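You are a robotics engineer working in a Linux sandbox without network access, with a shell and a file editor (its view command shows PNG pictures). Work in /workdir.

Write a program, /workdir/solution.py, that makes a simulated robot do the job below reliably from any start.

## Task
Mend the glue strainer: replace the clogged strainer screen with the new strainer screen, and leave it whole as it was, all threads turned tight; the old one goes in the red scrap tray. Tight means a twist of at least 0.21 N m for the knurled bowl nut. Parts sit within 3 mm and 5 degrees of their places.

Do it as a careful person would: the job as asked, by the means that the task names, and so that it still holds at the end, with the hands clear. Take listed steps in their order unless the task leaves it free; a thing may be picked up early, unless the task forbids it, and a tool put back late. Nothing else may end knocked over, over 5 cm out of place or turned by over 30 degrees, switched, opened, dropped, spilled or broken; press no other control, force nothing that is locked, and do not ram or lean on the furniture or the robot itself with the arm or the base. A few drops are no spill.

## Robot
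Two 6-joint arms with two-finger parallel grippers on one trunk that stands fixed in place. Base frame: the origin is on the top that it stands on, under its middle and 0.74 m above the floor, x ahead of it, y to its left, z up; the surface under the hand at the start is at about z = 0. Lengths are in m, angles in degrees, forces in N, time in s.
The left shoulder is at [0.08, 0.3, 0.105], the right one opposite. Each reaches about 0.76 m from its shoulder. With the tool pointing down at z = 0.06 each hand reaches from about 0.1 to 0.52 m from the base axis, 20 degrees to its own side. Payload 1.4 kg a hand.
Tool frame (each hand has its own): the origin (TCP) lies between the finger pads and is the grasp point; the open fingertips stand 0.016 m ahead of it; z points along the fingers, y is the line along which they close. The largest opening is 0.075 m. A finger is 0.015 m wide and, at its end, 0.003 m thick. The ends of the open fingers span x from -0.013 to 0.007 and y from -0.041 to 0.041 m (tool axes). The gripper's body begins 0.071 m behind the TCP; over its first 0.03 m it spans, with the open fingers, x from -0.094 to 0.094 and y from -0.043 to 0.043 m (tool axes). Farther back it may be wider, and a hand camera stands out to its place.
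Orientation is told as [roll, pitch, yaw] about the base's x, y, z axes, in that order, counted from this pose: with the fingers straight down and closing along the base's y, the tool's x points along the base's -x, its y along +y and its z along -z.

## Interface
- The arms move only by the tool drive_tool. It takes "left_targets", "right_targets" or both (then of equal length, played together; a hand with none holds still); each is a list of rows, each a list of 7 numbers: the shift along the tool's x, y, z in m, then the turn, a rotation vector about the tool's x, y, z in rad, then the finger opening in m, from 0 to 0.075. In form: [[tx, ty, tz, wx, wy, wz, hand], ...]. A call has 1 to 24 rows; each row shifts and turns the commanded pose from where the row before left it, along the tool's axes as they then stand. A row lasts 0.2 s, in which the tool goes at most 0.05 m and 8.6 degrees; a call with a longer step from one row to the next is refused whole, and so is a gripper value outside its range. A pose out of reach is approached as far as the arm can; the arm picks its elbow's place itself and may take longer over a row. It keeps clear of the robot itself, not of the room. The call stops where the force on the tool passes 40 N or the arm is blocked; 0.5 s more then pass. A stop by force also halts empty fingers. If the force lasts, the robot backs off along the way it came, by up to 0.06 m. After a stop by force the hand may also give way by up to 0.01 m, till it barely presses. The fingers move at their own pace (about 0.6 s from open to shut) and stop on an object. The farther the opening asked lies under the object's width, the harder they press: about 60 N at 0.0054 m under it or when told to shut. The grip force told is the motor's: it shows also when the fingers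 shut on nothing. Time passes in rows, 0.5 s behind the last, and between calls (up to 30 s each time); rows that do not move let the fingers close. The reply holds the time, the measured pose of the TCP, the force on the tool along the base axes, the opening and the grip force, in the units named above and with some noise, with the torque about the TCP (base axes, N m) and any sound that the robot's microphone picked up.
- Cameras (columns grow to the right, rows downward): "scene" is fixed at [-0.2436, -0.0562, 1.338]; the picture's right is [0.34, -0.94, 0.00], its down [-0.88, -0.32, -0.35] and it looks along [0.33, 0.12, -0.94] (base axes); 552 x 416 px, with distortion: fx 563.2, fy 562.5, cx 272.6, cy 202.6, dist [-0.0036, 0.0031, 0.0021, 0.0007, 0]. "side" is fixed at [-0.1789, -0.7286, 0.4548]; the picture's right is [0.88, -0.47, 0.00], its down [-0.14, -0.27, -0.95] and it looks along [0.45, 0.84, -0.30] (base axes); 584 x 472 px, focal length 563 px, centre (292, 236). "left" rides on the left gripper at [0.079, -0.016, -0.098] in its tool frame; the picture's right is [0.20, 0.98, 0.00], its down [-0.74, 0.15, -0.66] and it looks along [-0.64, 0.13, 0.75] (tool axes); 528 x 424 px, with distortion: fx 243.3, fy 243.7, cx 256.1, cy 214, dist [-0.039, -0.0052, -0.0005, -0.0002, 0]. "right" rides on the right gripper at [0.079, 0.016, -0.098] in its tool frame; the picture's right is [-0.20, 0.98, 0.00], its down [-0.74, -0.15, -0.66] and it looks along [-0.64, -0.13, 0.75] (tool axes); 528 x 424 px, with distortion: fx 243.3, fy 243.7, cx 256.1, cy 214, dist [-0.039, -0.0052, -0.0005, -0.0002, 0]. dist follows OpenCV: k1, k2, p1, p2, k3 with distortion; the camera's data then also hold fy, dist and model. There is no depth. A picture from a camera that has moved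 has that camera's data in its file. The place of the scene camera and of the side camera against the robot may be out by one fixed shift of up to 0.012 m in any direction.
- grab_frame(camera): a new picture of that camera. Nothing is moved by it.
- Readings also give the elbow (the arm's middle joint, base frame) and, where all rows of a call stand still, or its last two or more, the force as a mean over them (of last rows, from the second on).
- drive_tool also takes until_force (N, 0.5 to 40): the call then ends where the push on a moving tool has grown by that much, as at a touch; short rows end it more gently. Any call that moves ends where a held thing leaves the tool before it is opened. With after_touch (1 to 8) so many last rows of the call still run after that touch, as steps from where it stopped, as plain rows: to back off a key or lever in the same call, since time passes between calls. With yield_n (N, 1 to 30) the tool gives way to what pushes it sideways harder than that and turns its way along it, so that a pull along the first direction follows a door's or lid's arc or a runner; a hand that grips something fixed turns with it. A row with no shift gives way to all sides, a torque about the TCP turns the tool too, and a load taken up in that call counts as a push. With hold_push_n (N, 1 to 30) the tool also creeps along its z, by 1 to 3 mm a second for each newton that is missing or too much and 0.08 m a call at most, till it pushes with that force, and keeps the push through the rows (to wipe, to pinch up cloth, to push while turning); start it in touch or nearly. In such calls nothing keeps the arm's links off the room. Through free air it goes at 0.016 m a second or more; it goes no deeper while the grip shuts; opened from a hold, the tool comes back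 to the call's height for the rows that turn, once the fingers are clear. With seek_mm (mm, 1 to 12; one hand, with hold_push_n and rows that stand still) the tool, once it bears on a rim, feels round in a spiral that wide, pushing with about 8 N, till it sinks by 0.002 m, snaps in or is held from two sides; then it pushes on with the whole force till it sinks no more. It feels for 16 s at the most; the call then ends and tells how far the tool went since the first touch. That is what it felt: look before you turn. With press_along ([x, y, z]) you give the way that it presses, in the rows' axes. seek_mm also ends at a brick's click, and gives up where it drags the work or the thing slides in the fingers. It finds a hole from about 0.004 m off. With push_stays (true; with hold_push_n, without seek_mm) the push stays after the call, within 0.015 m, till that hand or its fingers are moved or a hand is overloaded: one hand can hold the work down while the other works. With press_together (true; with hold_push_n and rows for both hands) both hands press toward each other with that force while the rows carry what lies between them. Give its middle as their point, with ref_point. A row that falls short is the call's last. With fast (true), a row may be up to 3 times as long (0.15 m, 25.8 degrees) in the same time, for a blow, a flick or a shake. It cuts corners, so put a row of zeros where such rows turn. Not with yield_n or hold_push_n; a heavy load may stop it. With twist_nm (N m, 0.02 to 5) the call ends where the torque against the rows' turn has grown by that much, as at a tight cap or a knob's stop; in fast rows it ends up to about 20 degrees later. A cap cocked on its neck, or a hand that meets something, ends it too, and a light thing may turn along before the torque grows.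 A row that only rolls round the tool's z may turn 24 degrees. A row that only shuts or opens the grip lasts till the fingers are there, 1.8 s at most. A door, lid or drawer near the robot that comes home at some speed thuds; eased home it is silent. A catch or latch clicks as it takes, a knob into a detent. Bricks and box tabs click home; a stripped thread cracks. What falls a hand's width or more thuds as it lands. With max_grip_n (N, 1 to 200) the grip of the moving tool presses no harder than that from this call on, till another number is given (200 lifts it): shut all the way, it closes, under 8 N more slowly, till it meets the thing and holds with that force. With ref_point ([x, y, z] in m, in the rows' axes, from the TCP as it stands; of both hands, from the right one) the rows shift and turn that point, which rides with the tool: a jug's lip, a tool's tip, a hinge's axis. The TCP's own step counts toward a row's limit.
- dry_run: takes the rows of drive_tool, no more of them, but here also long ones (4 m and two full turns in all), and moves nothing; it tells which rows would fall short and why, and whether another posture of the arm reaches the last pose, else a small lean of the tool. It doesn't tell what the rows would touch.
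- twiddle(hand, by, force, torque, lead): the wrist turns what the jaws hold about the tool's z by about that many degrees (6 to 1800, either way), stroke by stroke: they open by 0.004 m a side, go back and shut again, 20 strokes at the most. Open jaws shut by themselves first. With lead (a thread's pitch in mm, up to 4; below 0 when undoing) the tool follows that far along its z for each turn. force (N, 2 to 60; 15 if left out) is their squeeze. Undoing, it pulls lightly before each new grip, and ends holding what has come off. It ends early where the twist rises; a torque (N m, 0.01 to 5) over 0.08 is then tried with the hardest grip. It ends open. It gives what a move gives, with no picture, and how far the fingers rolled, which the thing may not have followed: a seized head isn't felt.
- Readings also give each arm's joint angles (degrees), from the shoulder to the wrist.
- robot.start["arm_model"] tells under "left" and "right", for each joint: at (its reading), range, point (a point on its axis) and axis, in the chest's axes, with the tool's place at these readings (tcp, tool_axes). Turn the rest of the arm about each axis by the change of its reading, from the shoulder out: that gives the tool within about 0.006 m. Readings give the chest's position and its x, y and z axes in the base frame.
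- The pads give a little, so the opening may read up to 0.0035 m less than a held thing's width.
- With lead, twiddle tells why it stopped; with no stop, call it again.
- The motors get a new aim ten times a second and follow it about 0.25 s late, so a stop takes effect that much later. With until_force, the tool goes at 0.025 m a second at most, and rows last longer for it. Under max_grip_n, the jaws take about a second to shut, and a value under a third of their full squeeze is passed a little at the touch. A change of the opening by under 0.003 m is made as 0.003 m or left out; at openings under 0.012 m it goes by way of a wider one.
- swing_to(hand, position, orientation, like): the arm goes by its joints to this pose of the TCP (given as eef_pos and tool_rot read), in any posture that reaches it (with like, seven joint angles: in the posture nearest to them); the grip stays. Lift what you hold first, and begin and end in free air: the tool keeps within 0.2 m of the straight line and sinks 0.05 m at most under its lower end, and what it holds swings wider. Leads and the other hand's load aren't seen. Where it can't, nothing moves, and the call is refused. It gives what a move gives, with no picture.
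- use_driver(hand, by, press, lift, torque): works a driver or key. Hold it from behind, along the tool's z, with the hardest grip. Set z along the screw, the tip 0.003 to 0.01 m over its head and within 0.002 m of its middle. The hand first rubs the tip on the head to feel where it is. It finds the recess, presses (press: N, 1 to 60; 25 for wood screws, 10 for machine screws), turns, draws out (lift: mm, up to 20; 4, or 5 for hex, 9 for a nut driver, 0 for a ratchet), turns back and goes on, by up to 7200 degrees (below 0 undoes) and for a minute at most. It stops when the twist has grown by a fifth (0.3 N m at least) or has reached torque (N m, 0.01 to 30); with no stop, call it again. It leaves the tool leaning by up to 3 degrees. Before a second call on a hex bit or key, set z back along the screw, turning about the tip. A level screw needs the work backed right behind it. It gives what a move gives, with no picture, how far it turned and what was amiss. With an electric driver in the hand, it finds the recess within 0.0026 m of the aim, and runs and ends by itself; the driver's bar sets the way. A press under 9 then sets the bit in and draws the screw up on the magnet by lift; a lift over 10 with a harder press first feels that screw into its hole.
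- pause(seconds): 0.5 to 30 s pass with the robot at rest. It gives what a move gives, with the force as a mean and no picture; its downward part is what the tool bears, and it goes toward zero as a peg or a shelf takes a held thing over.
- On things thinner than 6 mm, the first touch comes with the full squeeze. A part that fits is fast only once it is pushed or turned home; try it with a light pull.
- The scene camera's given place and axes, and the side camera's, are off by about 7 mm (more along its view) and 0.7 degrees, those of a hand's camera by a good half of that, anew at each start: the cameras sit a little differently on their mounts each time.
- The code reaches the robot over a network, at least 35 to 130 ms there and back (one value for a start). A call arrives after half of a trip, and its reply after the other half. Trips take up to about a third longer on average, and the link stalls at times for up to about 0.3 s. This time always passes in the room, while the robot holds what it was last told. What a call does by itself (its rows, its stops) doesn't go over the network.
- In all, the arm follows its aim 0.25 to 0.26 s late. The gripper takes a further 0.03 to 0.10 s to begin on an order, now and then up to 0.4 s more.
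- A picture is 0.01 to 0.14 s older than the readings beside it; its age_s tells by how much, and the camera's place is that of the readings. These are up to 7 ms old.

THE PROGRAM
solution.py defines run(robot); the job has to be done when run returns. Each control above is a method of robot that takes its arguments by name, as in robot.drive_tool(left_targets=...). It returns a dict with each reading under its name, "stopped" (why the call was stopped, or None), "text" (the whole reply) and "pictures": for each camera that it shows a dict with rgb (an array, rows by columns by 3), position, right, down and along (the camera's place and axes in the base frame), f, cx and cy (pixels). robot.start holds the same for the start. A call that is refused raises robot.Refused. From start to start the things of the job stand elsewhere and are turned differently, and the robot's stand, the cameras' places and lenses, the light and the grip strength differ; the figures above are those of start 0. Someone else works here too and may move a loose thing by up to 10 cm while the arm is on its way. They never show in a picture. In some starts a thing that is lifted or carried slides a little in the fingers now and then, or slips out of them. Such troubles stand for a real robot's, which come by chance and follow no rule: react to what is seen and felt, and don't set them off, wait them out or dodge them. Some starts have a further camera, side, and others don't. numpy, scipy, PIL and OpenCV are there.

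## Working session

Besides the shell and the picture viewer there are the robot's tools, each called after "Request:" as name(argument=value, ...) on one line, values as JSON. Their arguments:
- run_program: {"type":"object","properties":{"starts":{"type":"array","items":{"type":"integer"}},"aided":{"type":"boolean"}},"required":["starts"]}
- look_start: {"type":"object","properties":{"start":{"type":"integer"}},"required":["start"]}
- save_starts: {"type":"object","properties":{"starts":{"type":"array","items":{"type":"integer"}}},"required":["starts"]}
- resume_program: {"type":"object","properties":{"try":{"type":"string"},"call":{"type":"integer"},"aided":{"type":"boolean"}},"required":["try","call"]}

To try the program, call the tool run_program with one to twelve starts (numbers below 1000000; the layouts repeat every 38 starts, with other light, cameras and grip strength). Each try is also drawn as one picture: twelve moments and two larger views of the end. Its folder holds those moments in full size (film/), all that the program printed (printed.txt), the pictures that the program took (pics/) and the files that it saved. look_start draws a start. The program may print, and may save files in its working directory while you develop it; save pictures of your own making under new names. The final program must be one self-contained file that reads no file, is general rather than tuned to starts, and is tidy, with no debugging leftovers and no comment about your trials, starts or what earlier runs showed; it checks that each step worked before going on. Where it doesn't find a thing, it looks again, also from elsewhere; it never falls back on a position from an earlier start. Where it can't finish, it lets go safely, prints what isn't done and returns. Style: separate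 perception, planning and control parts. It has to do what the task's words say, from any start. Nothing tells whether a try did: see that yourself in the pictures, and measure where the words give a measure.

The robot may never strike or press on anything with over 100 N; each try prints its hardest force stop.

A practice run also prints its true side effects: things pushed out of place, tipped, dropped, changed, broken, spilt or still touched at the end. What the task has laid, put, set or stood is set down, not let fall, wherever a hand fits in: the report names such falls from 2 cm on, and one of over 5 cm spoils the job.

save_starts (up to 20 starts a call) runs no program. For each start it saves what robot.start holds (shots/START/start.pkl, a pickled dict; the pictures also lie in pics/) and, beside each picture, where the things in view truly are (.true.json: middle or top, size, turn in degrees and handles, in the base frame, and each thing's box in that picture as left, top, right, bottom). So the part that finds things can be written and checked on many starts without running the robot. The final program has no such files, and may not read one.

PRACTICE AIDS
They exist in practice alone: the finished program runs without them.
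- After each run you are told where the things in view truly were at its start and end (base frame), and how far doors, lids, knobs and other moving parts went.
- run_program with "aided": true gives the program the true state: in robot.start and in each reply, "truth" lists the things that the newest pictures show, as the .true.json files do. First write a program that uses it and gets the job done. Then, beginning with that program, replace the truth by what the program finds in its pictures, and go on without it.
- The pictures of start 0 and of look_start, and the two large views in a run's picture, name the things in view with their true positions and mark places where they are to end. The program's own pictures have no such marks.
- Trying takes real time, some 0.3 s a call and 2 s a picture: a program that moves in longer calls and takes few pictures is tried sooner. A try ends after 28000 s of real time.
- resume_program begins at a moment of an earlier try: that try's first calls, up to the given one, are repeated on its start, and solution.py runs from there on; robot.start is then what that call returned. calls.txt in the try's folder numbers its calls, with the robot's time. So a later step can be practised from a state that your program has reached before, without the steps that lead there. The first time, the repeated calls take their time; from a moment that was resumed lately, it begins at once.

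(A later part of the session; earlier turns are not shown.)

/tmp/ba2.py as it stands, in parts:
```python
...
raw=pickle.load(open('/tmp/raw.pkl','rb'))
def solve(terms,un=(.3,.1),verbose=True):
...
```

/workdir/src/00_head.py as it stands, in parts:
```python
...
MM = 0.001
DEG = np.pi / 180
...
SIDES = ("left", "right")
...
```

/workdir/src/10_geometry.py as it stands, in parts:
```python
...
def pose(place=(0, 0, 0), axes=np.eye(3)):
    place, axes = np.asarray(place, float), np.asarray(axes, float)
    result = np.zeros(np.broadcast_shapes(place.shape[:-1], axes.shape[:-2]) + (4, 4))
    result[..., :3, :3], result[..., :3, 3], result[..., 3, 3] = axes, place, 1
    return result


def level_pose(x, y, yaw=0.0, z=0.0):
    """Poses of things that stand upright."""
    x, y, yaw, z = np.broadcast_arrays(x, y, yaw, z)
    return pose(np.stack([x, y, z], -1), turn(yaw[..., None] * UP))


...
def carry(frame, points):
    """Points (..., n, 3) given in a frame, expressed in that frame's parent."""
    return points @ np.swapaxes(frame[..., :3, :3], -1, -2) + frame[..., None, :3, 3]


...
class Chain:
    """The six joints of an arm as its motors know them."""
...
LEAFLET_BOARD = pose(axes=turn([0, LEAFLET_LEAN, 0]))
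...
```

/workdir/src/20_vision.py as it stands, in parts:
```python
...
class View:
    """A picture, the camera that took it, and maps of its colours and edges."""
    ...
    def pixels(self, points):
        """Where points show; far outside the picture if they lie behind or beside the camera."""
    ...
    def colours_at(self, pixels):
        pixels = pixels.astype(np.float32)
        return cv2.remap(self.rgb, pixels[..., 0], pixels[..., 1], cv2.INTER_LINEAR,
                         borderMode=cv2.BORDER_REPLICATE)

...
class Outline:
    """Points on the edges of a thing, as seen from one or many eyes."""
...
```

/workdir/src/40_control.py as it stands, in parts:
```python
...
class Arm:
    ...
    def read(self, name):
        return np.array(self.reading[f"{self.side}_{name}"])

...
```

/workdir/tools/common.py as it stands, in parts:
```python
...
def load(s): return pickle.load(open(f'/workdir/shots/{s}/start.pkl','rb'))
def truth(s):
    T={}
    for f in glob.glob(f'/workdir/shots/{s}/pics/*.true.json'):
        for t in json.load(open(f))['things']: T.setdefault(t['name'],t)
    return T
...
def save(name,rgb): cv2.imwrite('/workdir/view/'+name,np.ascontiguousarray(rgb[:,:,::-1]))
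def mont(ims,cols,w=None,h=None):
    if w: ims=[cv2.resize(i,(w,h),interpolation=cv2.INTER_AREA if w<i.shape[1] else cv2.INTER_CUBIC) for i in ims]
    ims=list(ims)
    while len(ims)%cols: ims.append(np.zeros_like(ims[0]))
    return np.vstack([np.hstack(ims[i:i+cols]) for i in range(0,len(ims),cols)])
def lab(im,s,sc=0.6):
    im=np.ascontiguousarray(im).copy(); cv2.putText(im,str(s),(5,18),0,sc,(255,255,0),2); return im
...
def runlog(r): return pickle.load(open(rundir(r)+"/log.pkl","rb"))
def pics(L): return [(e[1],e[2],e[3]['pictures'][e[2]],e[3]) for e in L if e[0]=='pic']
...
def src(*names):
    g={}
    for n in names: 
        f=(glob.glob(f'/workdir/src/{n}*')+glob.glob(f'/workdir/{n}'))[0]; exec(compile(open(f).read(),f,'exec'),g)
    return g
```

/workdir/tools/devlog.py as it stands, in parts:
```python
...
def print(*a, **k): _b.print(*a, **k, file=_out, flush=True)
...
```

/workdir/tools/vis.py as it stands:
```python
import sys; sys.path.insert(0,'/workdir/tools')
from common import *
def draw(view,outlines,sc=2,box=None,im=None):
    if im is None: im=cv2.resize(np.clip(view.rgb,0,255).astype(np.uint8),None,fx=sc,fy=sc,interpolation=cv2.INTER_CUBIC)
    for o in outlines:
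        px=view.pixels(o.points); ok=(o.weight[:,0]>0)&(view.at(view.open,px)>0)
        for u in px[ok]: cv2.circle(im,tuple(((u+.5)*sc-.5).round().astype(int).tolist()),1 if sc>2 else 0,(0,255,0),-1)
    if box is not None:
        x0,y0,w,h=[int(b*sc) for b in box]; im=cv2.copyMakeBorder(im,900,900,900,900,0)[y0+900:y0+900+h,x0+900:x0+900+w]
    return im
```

```bash
cd /workdir && cat exp4.py; cut -c1-220 runs/006_start1/out.txt | head -40
```

```text
def tr(a,name):
    for t in a.pic(tag='tr')['truth']:
        if t['name']==name: return t['centre'],t['yaw'],t['tilt']
def run(robot):
    np.set_printoptions(suppress=True)
    a=Arm(robot,'left'); xy=np.array([0.17,0.15]); N='knurled bowl nut'
    try:
        a.go([0.3,0.29,0.21],pose('left',(0.3,0.29),20),tag='up')
        a.go([0.17,0.15,0.2],pose('left',xy,15),tag='over',still=2)
        Rv=rotv([0,np.radians(1.9),0])@pose('left',xy,0)
        off=np.array([-0.001,0.005,0.003])
        a.go(np.r_[xy,0.17]+off,Rv,op=0.05,tag='over',still=2)
        P=np.r_[xy,0.149]+off
        a.go(P,Rv,tag='at',still=2)
        Z=lambda d:Rv@rotv([0,0,np.radians(d)])
        def roll(d0,d1,dz,tag,**kw):
            n=int(np.ceil(abs(d1-d0)/15)); a.drive([[0,0,-dz/n,0,0,np.radians(d1-d0)/n,a.open]]*n,tag,**kw) if dz==0 else None
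            if dz: 
                n=int(np.ceil(abs(d1-d0)/8)); a.drive([[0,0,-dz/n,0,0,np.radians(d1-d0)/n,a.open]]*n,tag,**kw)
            a.R=Z(d1); a.p=a.p+Rv[:,2]*-dz; a.show(tag)
        roll(0,90,0,'back')
        for i in range(9):
            a.go(a.p,op=0.0,tag='shut',max_grip_n=60)
            roll(90,0,0.0003,'turn'); print(tr(a,N))
            roll(0,-90,0.0003,'turn'); print(tr(a,N))
            z0=a.meas()[0][2]
            a.go(a.p+[0,0,0.004],tag='pull',still=2); print(tr(a,N))
            if a.meas()[0][2]-z0>0.0025 and i>0 and tr(a,N)[0][2]>0.149: break
            a.go(a.p-[0,0,0.004],tag='relax')
            a.go(a.p,op=0.045,tag='open')
            roll(-90,90,0,'back')
    finally: dump()
up t 1.4 p [298.4 290.9 208.7] err [-1.6  0.9 -1.3] rerr [-0.3  0.6  0.3] F [-2.0, -1.0, -3.1] M [0.0, -0.03, 0.03] op 0.0749 0.1 None
over t 4.0 p [169.6 151.7 198.7] err [-0.4  1.7 -1.3] rerr [-0.   0.2 -0. ] F [0.1, 0.7, -0.7] M [-0.01, 0.04, -0.07] op 0.0749 0.0 None
over t 5.5 p [170.1 156.1 172.5] err [ 1.1  1.1 -0.5] rerr [-0.3 -0.8  0.2] F [-0.1, 1.0, -0.4] M [-0.03, -0.01, 0.01] op 0.05 0.0 None
at t 6.7 p [169.8 156.2 150.9] err [ 0.8  1.2 -1.1] rerr [ 0.3 -0.3  0.2] F [0.0, -0.4, -0.5] M [0.07, -0.03, 0.02] op 0.05 0.0 None
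back t 8.5 p [170.5 153.9 152.2] err [ 1.5 -1.1  0.2] rerr [-0.3 -0.4  0.3] F [2.2, -1.9, 1.2] M [-0.01, 0.06, 0.0] op 0.05 0.0 None
shut t 9.5 p [171.6 152.9 152.2] err [ 2.6 -2.1  0.2] rerr [-0.6 -0.5  0.1] F [1.0, -2.1, 0.0] M [0.07, 0.06, -0.03] op 0.0308 49.9 None
turn t 12.5 p [172.8 152.9 154. ] err [ 3.8 -2.1  1.7] rerr [-0.8 -1.5 -0.7] F [0.9, 1.5, 1.0] M [-0.24, 0.12, -0.04] op 0.0308 49.6 None
([0.17, 0.15, 0.142], 0.0, 0)
turn t 15.6 p [171.8 153.8 153.8] err [ 2.8 -1.2  1.2] rerr [-0.1 -0.6 -0.4] F [3.0, -2.7, 4.6] M [0.35, 0.26, -0.07] op 0.0304 50.0 None
([0.17, 0.15, 0.143], 92.0, 0)
pull t 16.9 p [171.3 154.2 154. ] err [ 2.3 -0.8 -2.6] rerr [ 0.1 -0.5 -0.4] F [-1.0, 0.5, -3.3] M [-0.14, -0.12, 0.02] op 0.0304 50.7 None
([0.17, 0.15, 0.143], 92.0, 0)
relax t 17.8 p [171.8 153.9 153.8] err [ 2.8 -1.1  1.2] rerr [-0.1 -0.6 -0.4] F [1.1, -1.8, 1.8] M [0.16, 0.15, -0.03] op 0.0304 49.6 None
open t 18.8 p [171.7 153.9 153.8] err [ 2.7 -1.1  1.2] rerr [-0.  -0.5 -0.3] F [-0.4, -0.8, 0.3] M [0.01, 0.0, 0.01] op 0.0444 0.0 None
back t 21.7 p [170.8 154.  152. ] err [ 1.8 -1.  -0.6] rerr [-0.2 -0.1  0.4] F [-0.3, 1.1, -1.4] M [0.0, -0.08, 0.02] op 0.0444 0.1 None
shut t 22.7 p [171.8 152.8 151.9] err [ 2.8 -2.2 -0.7] rerr [-0.4 -0.5  0.3] F [-0.2, -1.0, 0.9] M [-0.09, -0.03, 0.03] op 0.0308 49.8 None
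turn t 25.7 p [172.7 153.3 153.8] err [ 3.7 -1.7  0.9] rerr [-0.7 -1.6 -0.6] F [-0.7, -0.8, 2.8] M [0.19, -0.18, -0.05] op 0.0304 50.1 None
([0.17, 0.15, 0.143], -178.0, 0)
turn t 28.8 p [171.3 153.6 154.2] err [ 2.3 -1.4  1. ] rerr [ 0.1 -0.8 -0.1] F [2.1, -1.9, 3.6] M [0.25, 0.08, -0.08] op 0.0304 50.1 None
([0.17, 0.15, 0.143], -86.0, 0)
pull t 30.1 p [171.2 153.8 154.3] err [ 2.2 -1.2 -2.9] rerr [ 0.2 -0.8 -0.1] F [-1.2, -1.3, -1.5] M [0.04, -0.12, -0.01] op 0.0304 50.7 None
([0.17, 0.15, 0.143], -86.0, 0)
relax t 30.9 p [171.4 153.5 154.2] err [ 2.4 -1.5  1. ] rerr [ 0.  -0.9 -0.1] F [2.7, -4.2, 5.6] M [0.65, 0.45, -0.08] op 0.0304 49.3 None
open t 31.9 p [171.7 152.9 153.8] err [ 2.7 -2.1  0.6] rerr [-0.2 -1.  -0.2] F [1.7, -2.6, 1.7] M [0.01, -0.02, 0.02] op 0.0455 0.1 None
back t 34.9 p [171.5 153.3 152.6] err [ 2.5 -1.7 -0.6] rerr [-0.3 -0.4  0.4] F [-0.7, -0.9, -1.2] M [0.04, -0.04, 0.04] op 0.0455 0.1 None
shut t 35.9 p [171.6 152.9 152.5] err [ 2.6 -2.1 -0.7] rerr [-0.3 -0.5  0.3] F [0.6, -2.0, 0.1] M [-0.1, 0.0, -0.01] op 0.0304 49.7 None
turn t 38.9 p [172.8 153.4 154.3] err [ 3.8 -1.6  0.8] rerr [-0.5 -1.5 -0.5] F [-1.3, 0.0, 0.9] M [-0.11, -0.11, -0.05] op 0.0304 50.5 None
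([0.17, 0.15, 0.144], 4.0, 0)
turn t 42.0 p [171.6 153.6 154.9] err [ 2.5 -1.4  1.1] rerr [-0.3 -0.8 -0.3] F [2.7, -2.7, 5.0] M [0.49, 0.23, -0.07] op 0.0304 49.7 None
([0.17, 0.15, 0.144], 95.0, 0)
pull t 43.3 p [171.2 153.7 155. ] err [ 2.1 -1.3 -2.8] rerr [-0.2 -0.7 -0.3] F [0.5, -0.7, -0.5] M [0.12, -0.01, -0.09] op 0.0304 49.7 None
([0.17, 0.15, 0.144], 95.0, 0)
relax t 44.2 p [171.3 153.3 154.9] err [ 2.2 -1.7  1.1] rerr [-0.3 -0.8 -0.3] F [2.2, -0.2, 5.6] M [0.21, 0.23, -0.09] op 0.0304 49.8 None
open t 45.2 p [171.1 153.2 153.9] err [ 2.  -1.8  0.1] rerr [-0.4 -0.6  0. ] F [0.6, -1.0, 1.0] M [0.04, 0.0, -0.01] op 0.0451 0.1 None
back t 48.4 p [170.3 154.7 151.9] err [ 1.2 -0.3 -1.9] rerr [-0.1 -0.1  0.3] F [-1.1, 0.9, -1.6] M [0.0, -0.04, 0.02] op 0.0451 0.2 None
shut t 49.4 p [171.2 152.6 152.1] err [ 2.1 -2.4 -1.7] rerr [-0.5 -0.5  0.2] F [0.9, -1.3, 1.7] M [0.19, 0.15, -0.03] op 0.0304 49.5 None
turn t 52.4 p [173.6 152.3 153.4] err [ 4.5 -2.7 -0.7] rerr [-0.8 -1.5 -0.5] F [1.2, -0.2, 7.4] M [0.0, 0.15, -0.08] op 0.0304 50.2 None
([0.17, 0.15, 0.144], -175.0, 0)
turn t 55.5 p [172.3 154.  153.6] err [ 3.2 -1.  -0.8] rerr [-0.1 -0.7 -0.4] F [0.9, -2.3, 2.8] M [0.18, 0.03, -0.08] op 0.0304 50.6 None
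([0.17, 0.15, 0.144], -84.0, 0)
```

```bash
cd /workdir && ls /tmp/*.py; cat /tmp/ba3.py; cat /tmp/ba2.py | head -60
```

```text
/tmp/ba.py
/tmp/ba2.py
/tmp/ba3.py
/tmp/cal.py
/tmp/kin.py
/tmp/lf.py
/tmp/m.py
/tmp/ov.py
/tmp/t.py
import sys
src_=open('/tmp/ba2.py').read().split("if __name__")[0].replace("    if verbose:\n","    global RR; RR=R\n    if verbose:\n").replace("on('L',.001,3)","on('L',.002,3)").replace("on('A',.3*DEG,3)","on('A',.5*DEG,3)").replace("[.0003,.0003],on('z',.003,1),on('t',.02,2),.002","[.01,.01],on('z',.005,1),on('t',.02,2),.02")
exec(src_); np.set_printoptions(precision=1)
for t in ('G','sG','sbG','Gzt','sbGzt','sbGztl','sbGztg','sbGztf','sbGzth','sbGztL','sbGztA','sbGztLA'):
    solve(t,verbose=False)
    if t in('sbG','sbGzt','sbGztL'):
        for x,_,_ in RR: print('  dq',x[:6]/DEG,'S',x[36:39]*1e3,x[39:42]/DEG,'sag',x[13:17]*100,(x[66:].reshape(5,6)[:,:3]*1e3).ravel() if 'L' in t else '')
exec(open('/tmp/kin.py').read().split("def fitk")[0]); G.update(Gf)
names=[n for n in G if n not in('nt','cr','cb','br2','bt','ro','sr','sz')]; G0=dict(G); nG=len(names)
if not os.path.exists('/tmp/raw.pkl'):
    raw=[]
    for k in range(6):
        st,P=handpics('011_start%d'%SS[k]) if k<5 else oldpics('009'); m=ArmModel(st,ms[k]['side']); m.values=ms[k]['values']; stk=stack if k<5 else []
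        for t in items:
            if t['k']!=k or t['matched']<.66 or t['sight']<.62 or (k<5 and t['i'] in(1,2,3)): continue
            _,p,r=P[t['i']]; v=View(p); mask(m,v,r[m.side+'_opening']); v.frame=t['cam']; o=strainer_outline(v.eye(),stk); found,nrm,w,_=trace(v,o,2.5)
            res=lambda P:((found-v.pixels(P))*nrm).sum(-1); r0=res(o.points); J=[]
            for e in np.eye(6): J.append((r0-res(carry(nudge(np.eye(4),e*1e-6),o.points)))/1e-6)
            for n in names: G[n]+=1e-4; J.append((r0-res(strainer_outline(v.eye(),stk).points))/1e-4); G[n]-=1e-4
            px=v.pixels(o.points)-v.centre; J+=[(px*nrm).sum(1),nrm[:,0],nrm[:,1],(px*nrm).sum(1)*(px**2).sum(1)/243**2]
            tt=np.sqrt(w/(1+(r0/.6)**2))/.7; Qm,R=np.linalg.qr(np.array(J).T*tt[:,None]); raw.append(dict(t,A=R,b=Qm.T@(r0*tt)))
    pickle.dump(raw,open('/tmp/raw.pkl','wb'))
raw=pickle.load(open('/tmp/raw.pkl','rb'))
def solve(terms,un=(.3,.1),verbose=True):
    blocks=[]
    for k in range(6):
        st,sg=MO[k]; m=ArmModel(st,ms[k]['side']); S=level_pose(*truth(SS[k])['knurled bowl nut']['centre'][:2]); I=[t for t in raw if t['k']==k]
        Q=np.array([t['q'] for t in I]); cam=np.array([t['cam'] for t in I]); sg=sg[[t['i'] for t in I]]; lev=m.chain.levers(Q); A=[];b=[]
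        for t in I:
            L=t['A'][:,:6]*np.array([un[0]*MM]*3+[un[1]*DEG]*3); W=np.linalg.inv(np.linalg.cholesky(np.eye(len(L))+L@L.T)); A.append(W@t['A']); b.append(W@t['b'])
        A=np.array(A);b=np.array(b); on=lambda c,v,n:[v if c in terms else 1e-7]*n
        sp=np.r_[[2*DEG]*6,[4*MM]*3,[.4*DEG]*3,on('s',.1,6),on('b',.3*DEG,6),on('g',.02,6),on('q',.02,6),[.0003,.0003],on('z',.003,1),on('t',.02,2),.002,on('f',.02,1),on('c',3,2),on('k',.02,1),on('l',.01,2),on('h',.5*DEG,12),np.tile(np.r_[on('L',.001,3),on('A',.3*DEG,3)],6)]
        def f(z,m=m,Q=Q,cam=cam,sg=sg,lev=lev,A=A,b=b,S=S,sp=sp,k=k,want=False):
            gq,y=z[:nG],z[nG:]; x=y*sp; q=Q+x[:6]+x[12:18]*lev+x[18:24]*sg+x[24:30]*(Q-Q.mean(0))+x[30:36]*(Q-Q.mean(0))**2+x[48:54]*np.sin(4*Q)+x[54:60]*np.cos(4*Q); c=m.chain
            an=(q-c.zero)[...,None,None]; ax=np.eye(3)+np.sin(an)*c.cross+(1-np.cos(an))*(c.cross@c.cross); M=pose(c.points-(ax@c.points[...,None])[...,0],ax); T=np.eye(4)
            for i in range(6):
                e=x[60+6*i:66+6*i].copy()
                if i in(2,3): e[:3]+=x[44+i]*(c.points[i]-c.points[i-1])
                T=T@nudge(pose(c.points[i]),e)@pose(-c.points[i])@M[:,i]
            pr=inverse(nudge(S,x[36:42]))@T@c.tool@nudge(m.mount,x[6:12]); d=step_between(np.eye(4),cam@inverse(pr))
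            if want: return x,carry(cam@inverse(pr),np.array([[0,0,.14]]))[:,0]-[0,0,.14],d
            r=(A@np.c_[d,np.tile(np.r_[gq,x[42:46]],(len(d),1))][...,None])[...,0]-b
            return np.r_[r.ravel(),np.concatenate([Aa@step_between(F,bb@inverse(nudge(m.mount,x[6:12])))-mi for _,F,bb,Aa,mi in ms[k]['fs']]),y]
        blocks.append([f,np.zeros(len(sp)),np.where(sp>1e-6)[0]])
    gq=np.zeros(nG); gp=(.3 if 'G' in terms else 1e8)
    for it in range(3):
        H=gp*np.eye(nG); B=gp*gq; st=[]; cost=[]
        for f,y,act in blocks:
            z=np.r_[gq,y]; r=f(z); idx=np.r_[:nG,act+nG]; J=np.array([(f(z+1e-4*np.eye(len(z))[i])-r)/1e-4 for i in idx]).T; w=1/np.sqrt(1+(r/2)**2); N=J.T@(J*w[:,None]); n=J.T@(r*w); Di=np.linalg.inv(N[nG:,nG:])
            H+=N[:nG,:nG]-N[:nG,nG:]@Di@N[nG:,:nG]; B+=n[:nG]-N[:nG,nG:]@Di@n[nG:]; st.append((Di,N[nG:,:nG],n[nG:])); cost.append((4*(np.sqrt(1+(r/2)**2)-1)).sum())
        dg=-np.linalg.solve(H,B); gq+=dg
        for bl,(Di,Nn,n) in zip(blocks,st): bl[1][bl[2]]-=Di@(n+Nn@dg)
    R=[f(np.r_[gq,y],want=True) for f,y,_ in blocks]; print(terms,np.round(cost),round(sum(cost)),'tip',np.mean([r[1].std(0) for r in R],0)*1e3,np.mean([r[2][:,3:].std(0) for r in R],0)/DEG)
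    if verbose:
        print({n:round(float(G[n]+d),1) for n,d in zip(names,gq)})
        for x,_,_ in R: print('  dq',x[:6]/DEG,'sag',x[13:17],'z,t',x[38]*1e3,x[39:41]/DEG,'f',x[42]*100,x[43:46],'l',x[46:48]*100)
if __name__=='__main__':
    for t in sys.argv[1:]: solve(t.rstrip('!'),verbose=t.endswith('!'))
```

```bash
cd /workdir && cat > /tmp/ba4.py <<'E'
s=open('/tmp/ba2.py').read().split("if __name__")[0].replace("/tmp/raw.pkl","/tmp/raw4.pkl").replace("[.0003,.0003],on('z',.003,1),on('t',.02,2),.002","[.01,.01],on('z',.005,1),on('t',.02,2),.02")
s=s.replace("names=[n for n in G","""G.update(plx=0,ply=0,klx=0,kly=0,nlx=0,nly=0)
_so=strainer_outline
def strainer_outline(eye,stk):
    o=_so(eye,stk); p=o.points.copy(); z=p[:,2]
    p[z<.012,:2]+=np.array([G['plx'],G['ply']])*MM; p[(z>=.012)&(z<.043),:2]+=np.array([G['klx'],G['kly']])*MM
    return Outline(p,o.along,o.inward,o.tint,o.weight)
names=[n for n in G""")
exec(s); np.set_printoptions(precision=2)
for t in ('sbGz','sbGzt'): solve(t)
E
OMP_NUM_THREADS=1 python /tmp/ba4.py
```

```text
sbGz [146. 255. 148. 185. 212. 276.] 1222 tip [0.51 0.72 0.75] [0.24 0.18 0.24]
{'px': 44.0, 'py': 58.3, 'ph': 8.4, 'bx': 34.8, 'by': 49.9, 'bz': 10.0, 'br': 4.3, 'kx': 33.6, 'ky': 35.9, 'kz': 39.9, 'fr': 6.2, 'fz': 24.2, 'fy': 69.1, 'ri': 28.6, 'rz': 46.8, 'st': 3.8, 'sh': 3.6, 'tip': 143.4, 'tr': 2.7, 'nr': 15.9, 'nb': 5.0, 'nh': 4.1, 'plx': -0.7, 'ply': 0.2, 'klx': -0.7, 'kly': 0.1, 'nlx': 0.0, 'nly': 0.0}
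  dq [-0.26 -0.13 -1.33  0.71 -0.39  0.41] sag [ 0.01  0.09 -0.03  0.07] z,t 2.354516556080757 [0. 0.] f 0.0 [0. 0. 0.] l [0. 0.]
  dq [-0.63  0.57 -2.16  3.62 -0.67 -0.24] sag [-0.03  0.1  -0.04  0.18] z,t 6.280284036688331 [0. 0.] f 0.0 [0. 0. 0.] l [0. 0.]
  dq [ 0.46 -0.21 -0.35  0.94  1.36  2.51] sag [ 0.02  0.04 -0.02 -0.05] z,t 1.5822825970005683 [0. 0.] f 0.0 [0. 0. 0.] l [0. 0.]
  dq [ 0.56  1.33 -1.18 -2.12  0.53  1.11] sag [-0.05  0.04  0.01  0.25] z,t 1.0429580204210127 [0. 0.] f 0.0 [0. 0. 0.] l [0. 0.]
  dq [-0.    1.75 -2.73  1.69 -0.71 -0.27] sag [-0.04  0.04  0.05  0.29] z,t 7.188764092468056 [0. 0.] f 0.0 [0. 0. 0.] l [0. 0.]
  dq [ 0.4   0.32  0.32 -1.47  1.51  1.6 ] sag [-0.02 -0.02  0.1   0.12] z,t -0.021367995233458892 [0. 0.] f 0.0 [0. 0. 0.] l [0. 0.]
sbGzt [133. 240. 128. 163. 185. 228.] 1075 tip [0.49 0.63 0.66] [0.26 0.15 0.24]
{'px': 44.0, 'py': 58.3, 'ph': 8.4, 'bx': 34.9, 'by': 49.9, 'bz': 10.0, 'br': 4.3, 'kx': 33.6, 'ky': 35.9, 'kz': 39.9, 'fr': 6.2, 'fz': 24.3, 'fy': 69.2, 'ri': 28.5, 'rz': 47.4, 'st': 3.8, 'sh': 3.6, 'tip': 143.5, 'tr': 2.6, 'nr': 15.9, 'nb': 5.0, 'nh': 4.1, 'plx': -0.1, 'ply': 0.0, 'klx': -0.2, 'kly': 0.0, 'nlx': 0.0, 'nly': 0.0}
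  dq [-0.34 -0.07 -0.28  0.54 -0.58  0.59] sag [ 0.03  0.04 -0.    0.19] z,t 0.29988252032324975 [0.18 0.83] f 0.0 [0. 0. 0.] l [0. 0.]
  dq [-0.73  0.58 -1.76  3.54 -0.96 -0.07] sag [-0.    0.09 -0.04  0.27] z,t 4.407924628743768 [0.14 0.89] f 0.0 [0. 0. 0.] l [0. 0.]
  dq [0.28 0.09 0.72 0.45 1.06 2.68] sag [ 0.02  0.    0.01 -0.02] z,t -1.8409615753375406 [-0.12  0.82] f 0.0 [0. 0. 0.] l [0. 0.]
  dq [ 0.4   1.54 -0.5  -2.4   0.1   1.26] sag [-0.01  0.03  0.    0.34] z,t -4.337830441678923 [0.64 1.12] f 0.0 [0. 0. 0.] l [0. 0.]
  dq [-0.17  1.26 -0.24  0.5  -1.14 -0.  ] sag [-0.04 -0.02  0.09  0.3 ] z,t 2.527152241493828 [0.33 0.83] f 0.0 [0. 0. 0.] l [0. 0.]
  dq [ 0.23  0.11  0.39 -1.45  0.85  1.42] sag [-0.01 -0.02  0.1   0.1 ] z,t 0.09187715555265201 [-0.38  0.72] f 0.0 [0. 0. 0.] l [0. 0.]
```

```bash
cd /workdir && python - <<'E'
import re
p='src/21_things.py'; s=open(p).read()
s=re.sub(r"G = dict\(.*?\)\n","G = dict(px=44.0, py=58.3, ph=8.4, bx=34.9, by=49.9, bz=10.0, br=4.3, kx=33.6, ky=35.9, kz=39.9, fr=6.2, fz=24.2, fy=69.2,\n         ri=28.5, rz=47.4, st=3.85, sh=3.6, tip=143.4, tr=2.6, nr=15.9, nb=5.0, nt=18, nh=4.1)\n",s,flags=re.S,count=1)
open(p,'w').write(s)
E
cat > /tmp/m.py <<'E'
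import sys; sys.path.insert(0,'/workdir/tools')
from vis import *
globals().update(src('00','10','20','21'))
ims=[]
for s in (12,20,32,14,34,22):
    v=View(load(s)['pictures']['scene']); t=truth(s)['leaflet']; F=level_pose(*t['centre'][:2],(t['yaw']+90)*DEG)@pose((-.0965,0,0))@LEAFLET_BOARD
    zz,yy=np.mgrid[.34:-.04:-.001,.25:-.25:-.001]; P=carry(F,np.c_[0*zz.ravel(),yy.ravel(),zz.ravel()]); im=v.colours_at(v.pixels(P).reshape(*zz.shape,2)); ims.append(lab(np.clip(im,0,255).astype(np.uint8),s))
save('a.png',mont(ims,3))
L=runlog('009'); P=[p for p in pics(L) if p[1]=='left' and p[0] not in('cal','bare')]; print([p[0] for p in P])
save('b.png',mont([lab(cv2.resize(p[2]['rgb'],(396,318),interpolation=cv2.INTER_AREA),f'{i} {p[0]}') for i,p in enumerate(P)][:25],5))
E
OMP_NUM_THREADS=1 python /tmp/m.py
```

```text
['held', 'lift', 'above', 'down', 'set', 'bowl', 'bowl', 'held', 'lift', 'above', 'down', 'set', 'ret', 'ret', 'held', 'lift', 'above', 'down', 'set', 'scr', 'scr', 'held', 'lift', 'lift', 'above', 'down', 'set']
```

View /workdir/view/a.png

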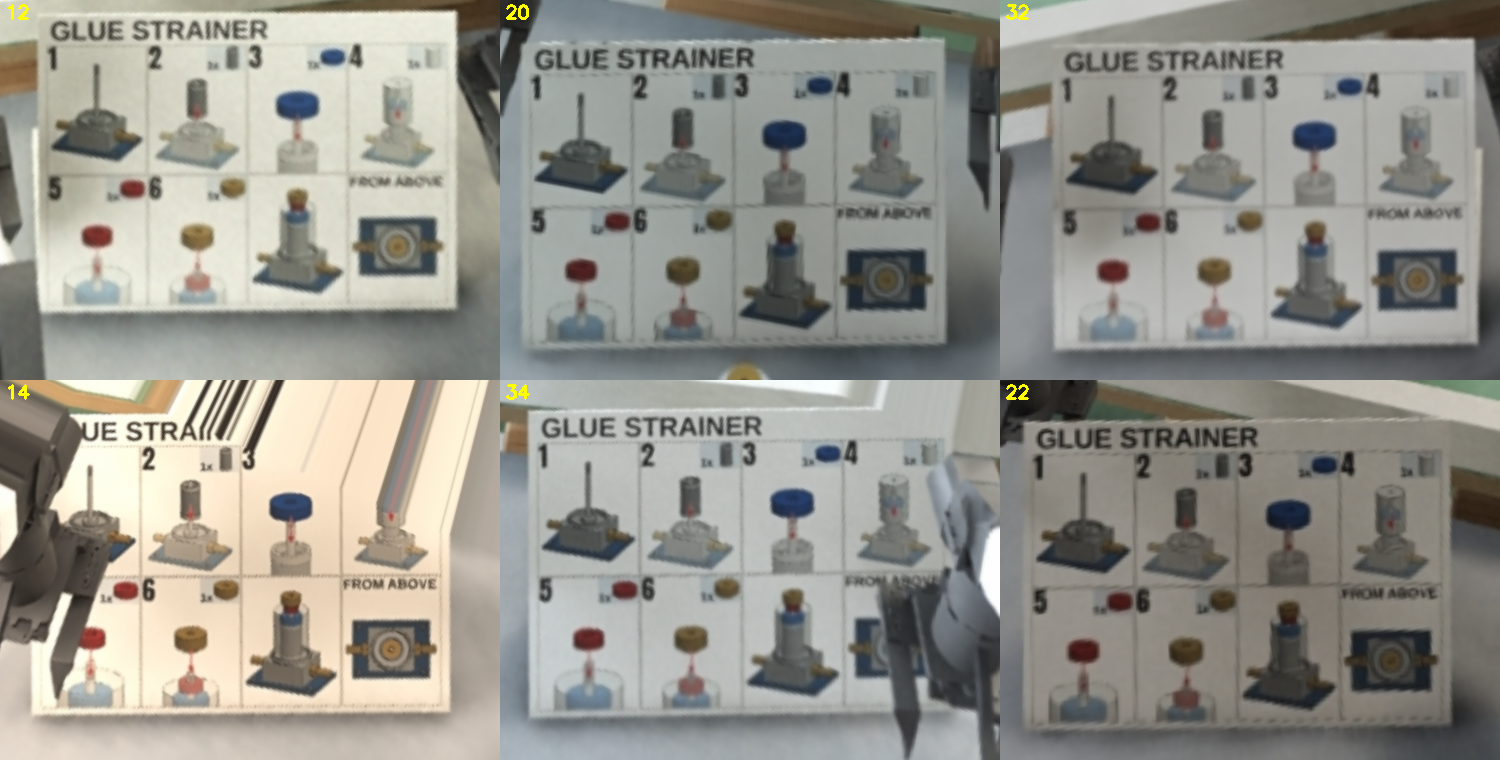

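View /workdir/view/b.png

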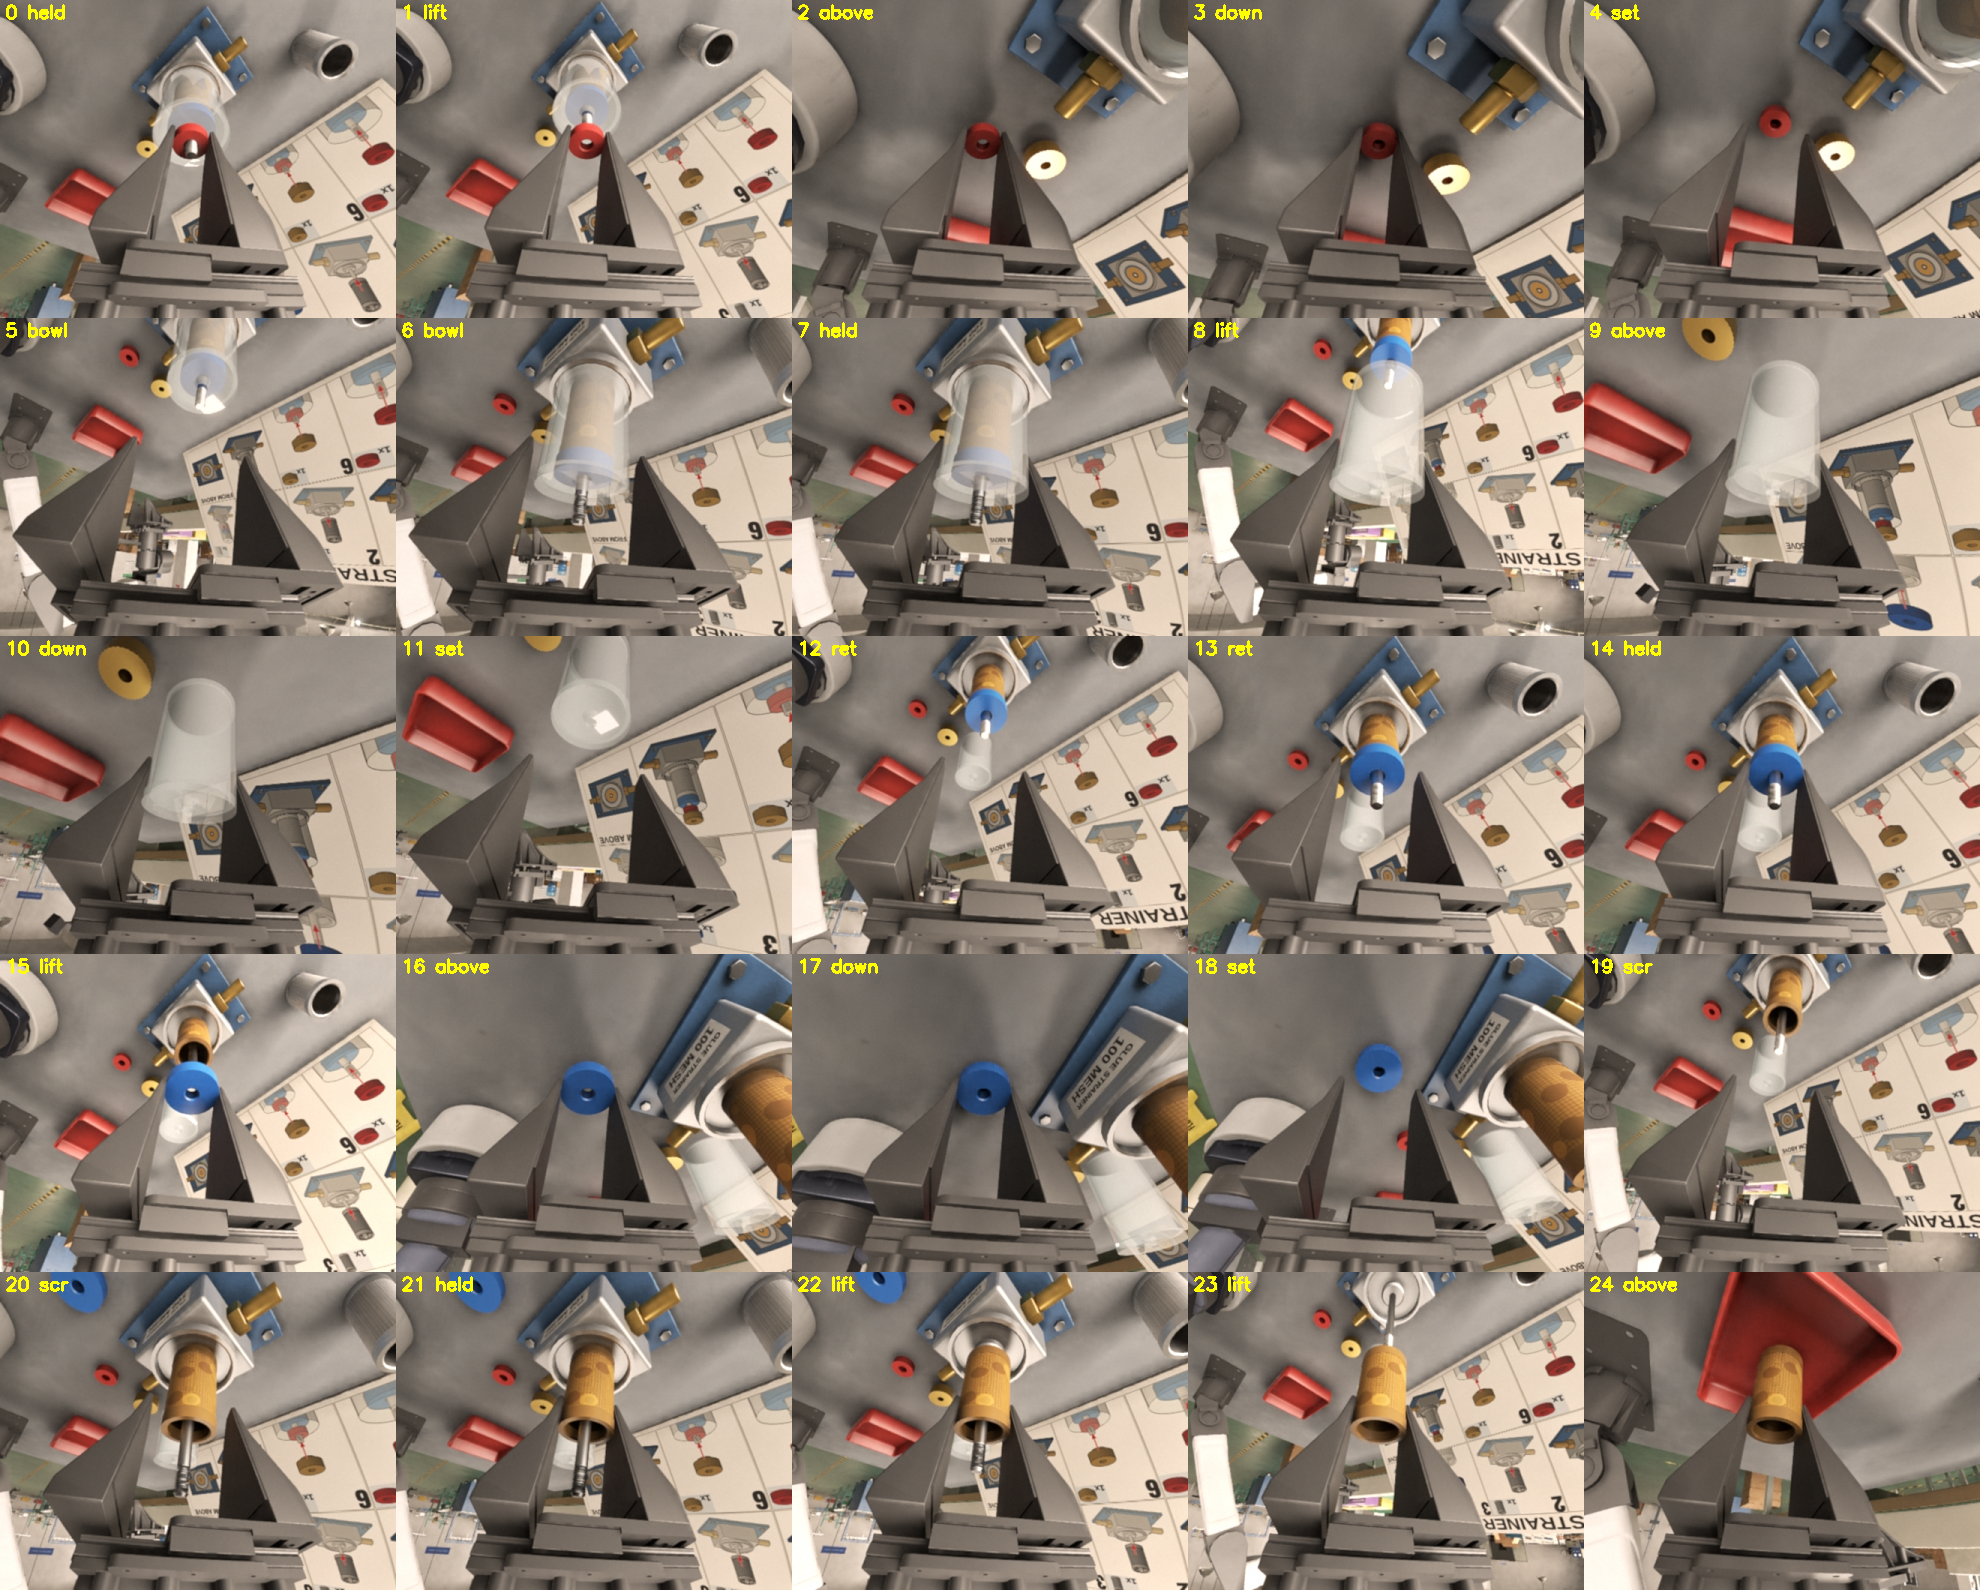

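```bash
cd /workdir && cat > /tmp/m.py <<'E'
import sys; sys.path.insert(0,'/workdir/tools')
from vis import *
globals().update(src('00','10','20','21'))
ims=[]
for s in (14,33,28,11,6,1):
    st=load(s); v=View(st['pictures']['scene']); print(Chain(st,'left').base,Chain(st,'right').base,st['chest position'])
    xx,yy=np.mgrid[.22:-.13:-.001,.45:-.45:-.001]; P=np.c_[xx.ravel(),yy.ravel(),0*xx.ravel()]; im=np.clip(v.colours_at(v.pixels(P).reshape(*xx.shape,2)),0,255).astype(np.uint8)
    for h in SIDES:
        b=Chain(st,h).base; cv2.rectangle(im,(int(450-b[1]*1e3-102),int(220-b[0]*1e3-38)),(int(450-b[1]*1e3+102),int(220-b[0]*1e3+38)),(0,255,0),1)
    cv2.circle(im,(450,225),52,(0,255,0),1)
    ims.append(lab(im,s))
save('a.png',mont(ims,2))
E
OMP_NUM_THREADS=1 python /tmp/m.py
```

```text
[0.06   0.2999] [ 0.06   -0.3001] [-0.0, -0.0001, 0.105]
[0.06   0.2999] [ 0.06   -0.3001] [-0.0, -0.0001, 0.1051]
[0.0599 0.3   ] [ 0.0599 -0.3   ] [-0.0001, -0.0, 0.1049]
[0.06   0.3001] [ 0.06   -0.2999] [-0.0, 0.0001, 0.1048]
[0.0602 0.3   ] [ 0.0602 -0.3   ] [0.0002, -0.0, 0.105]
[0.0599 0.2998] [ 0.0599 -0.3002] [-0.0001, -0.0002, 0.105]
```

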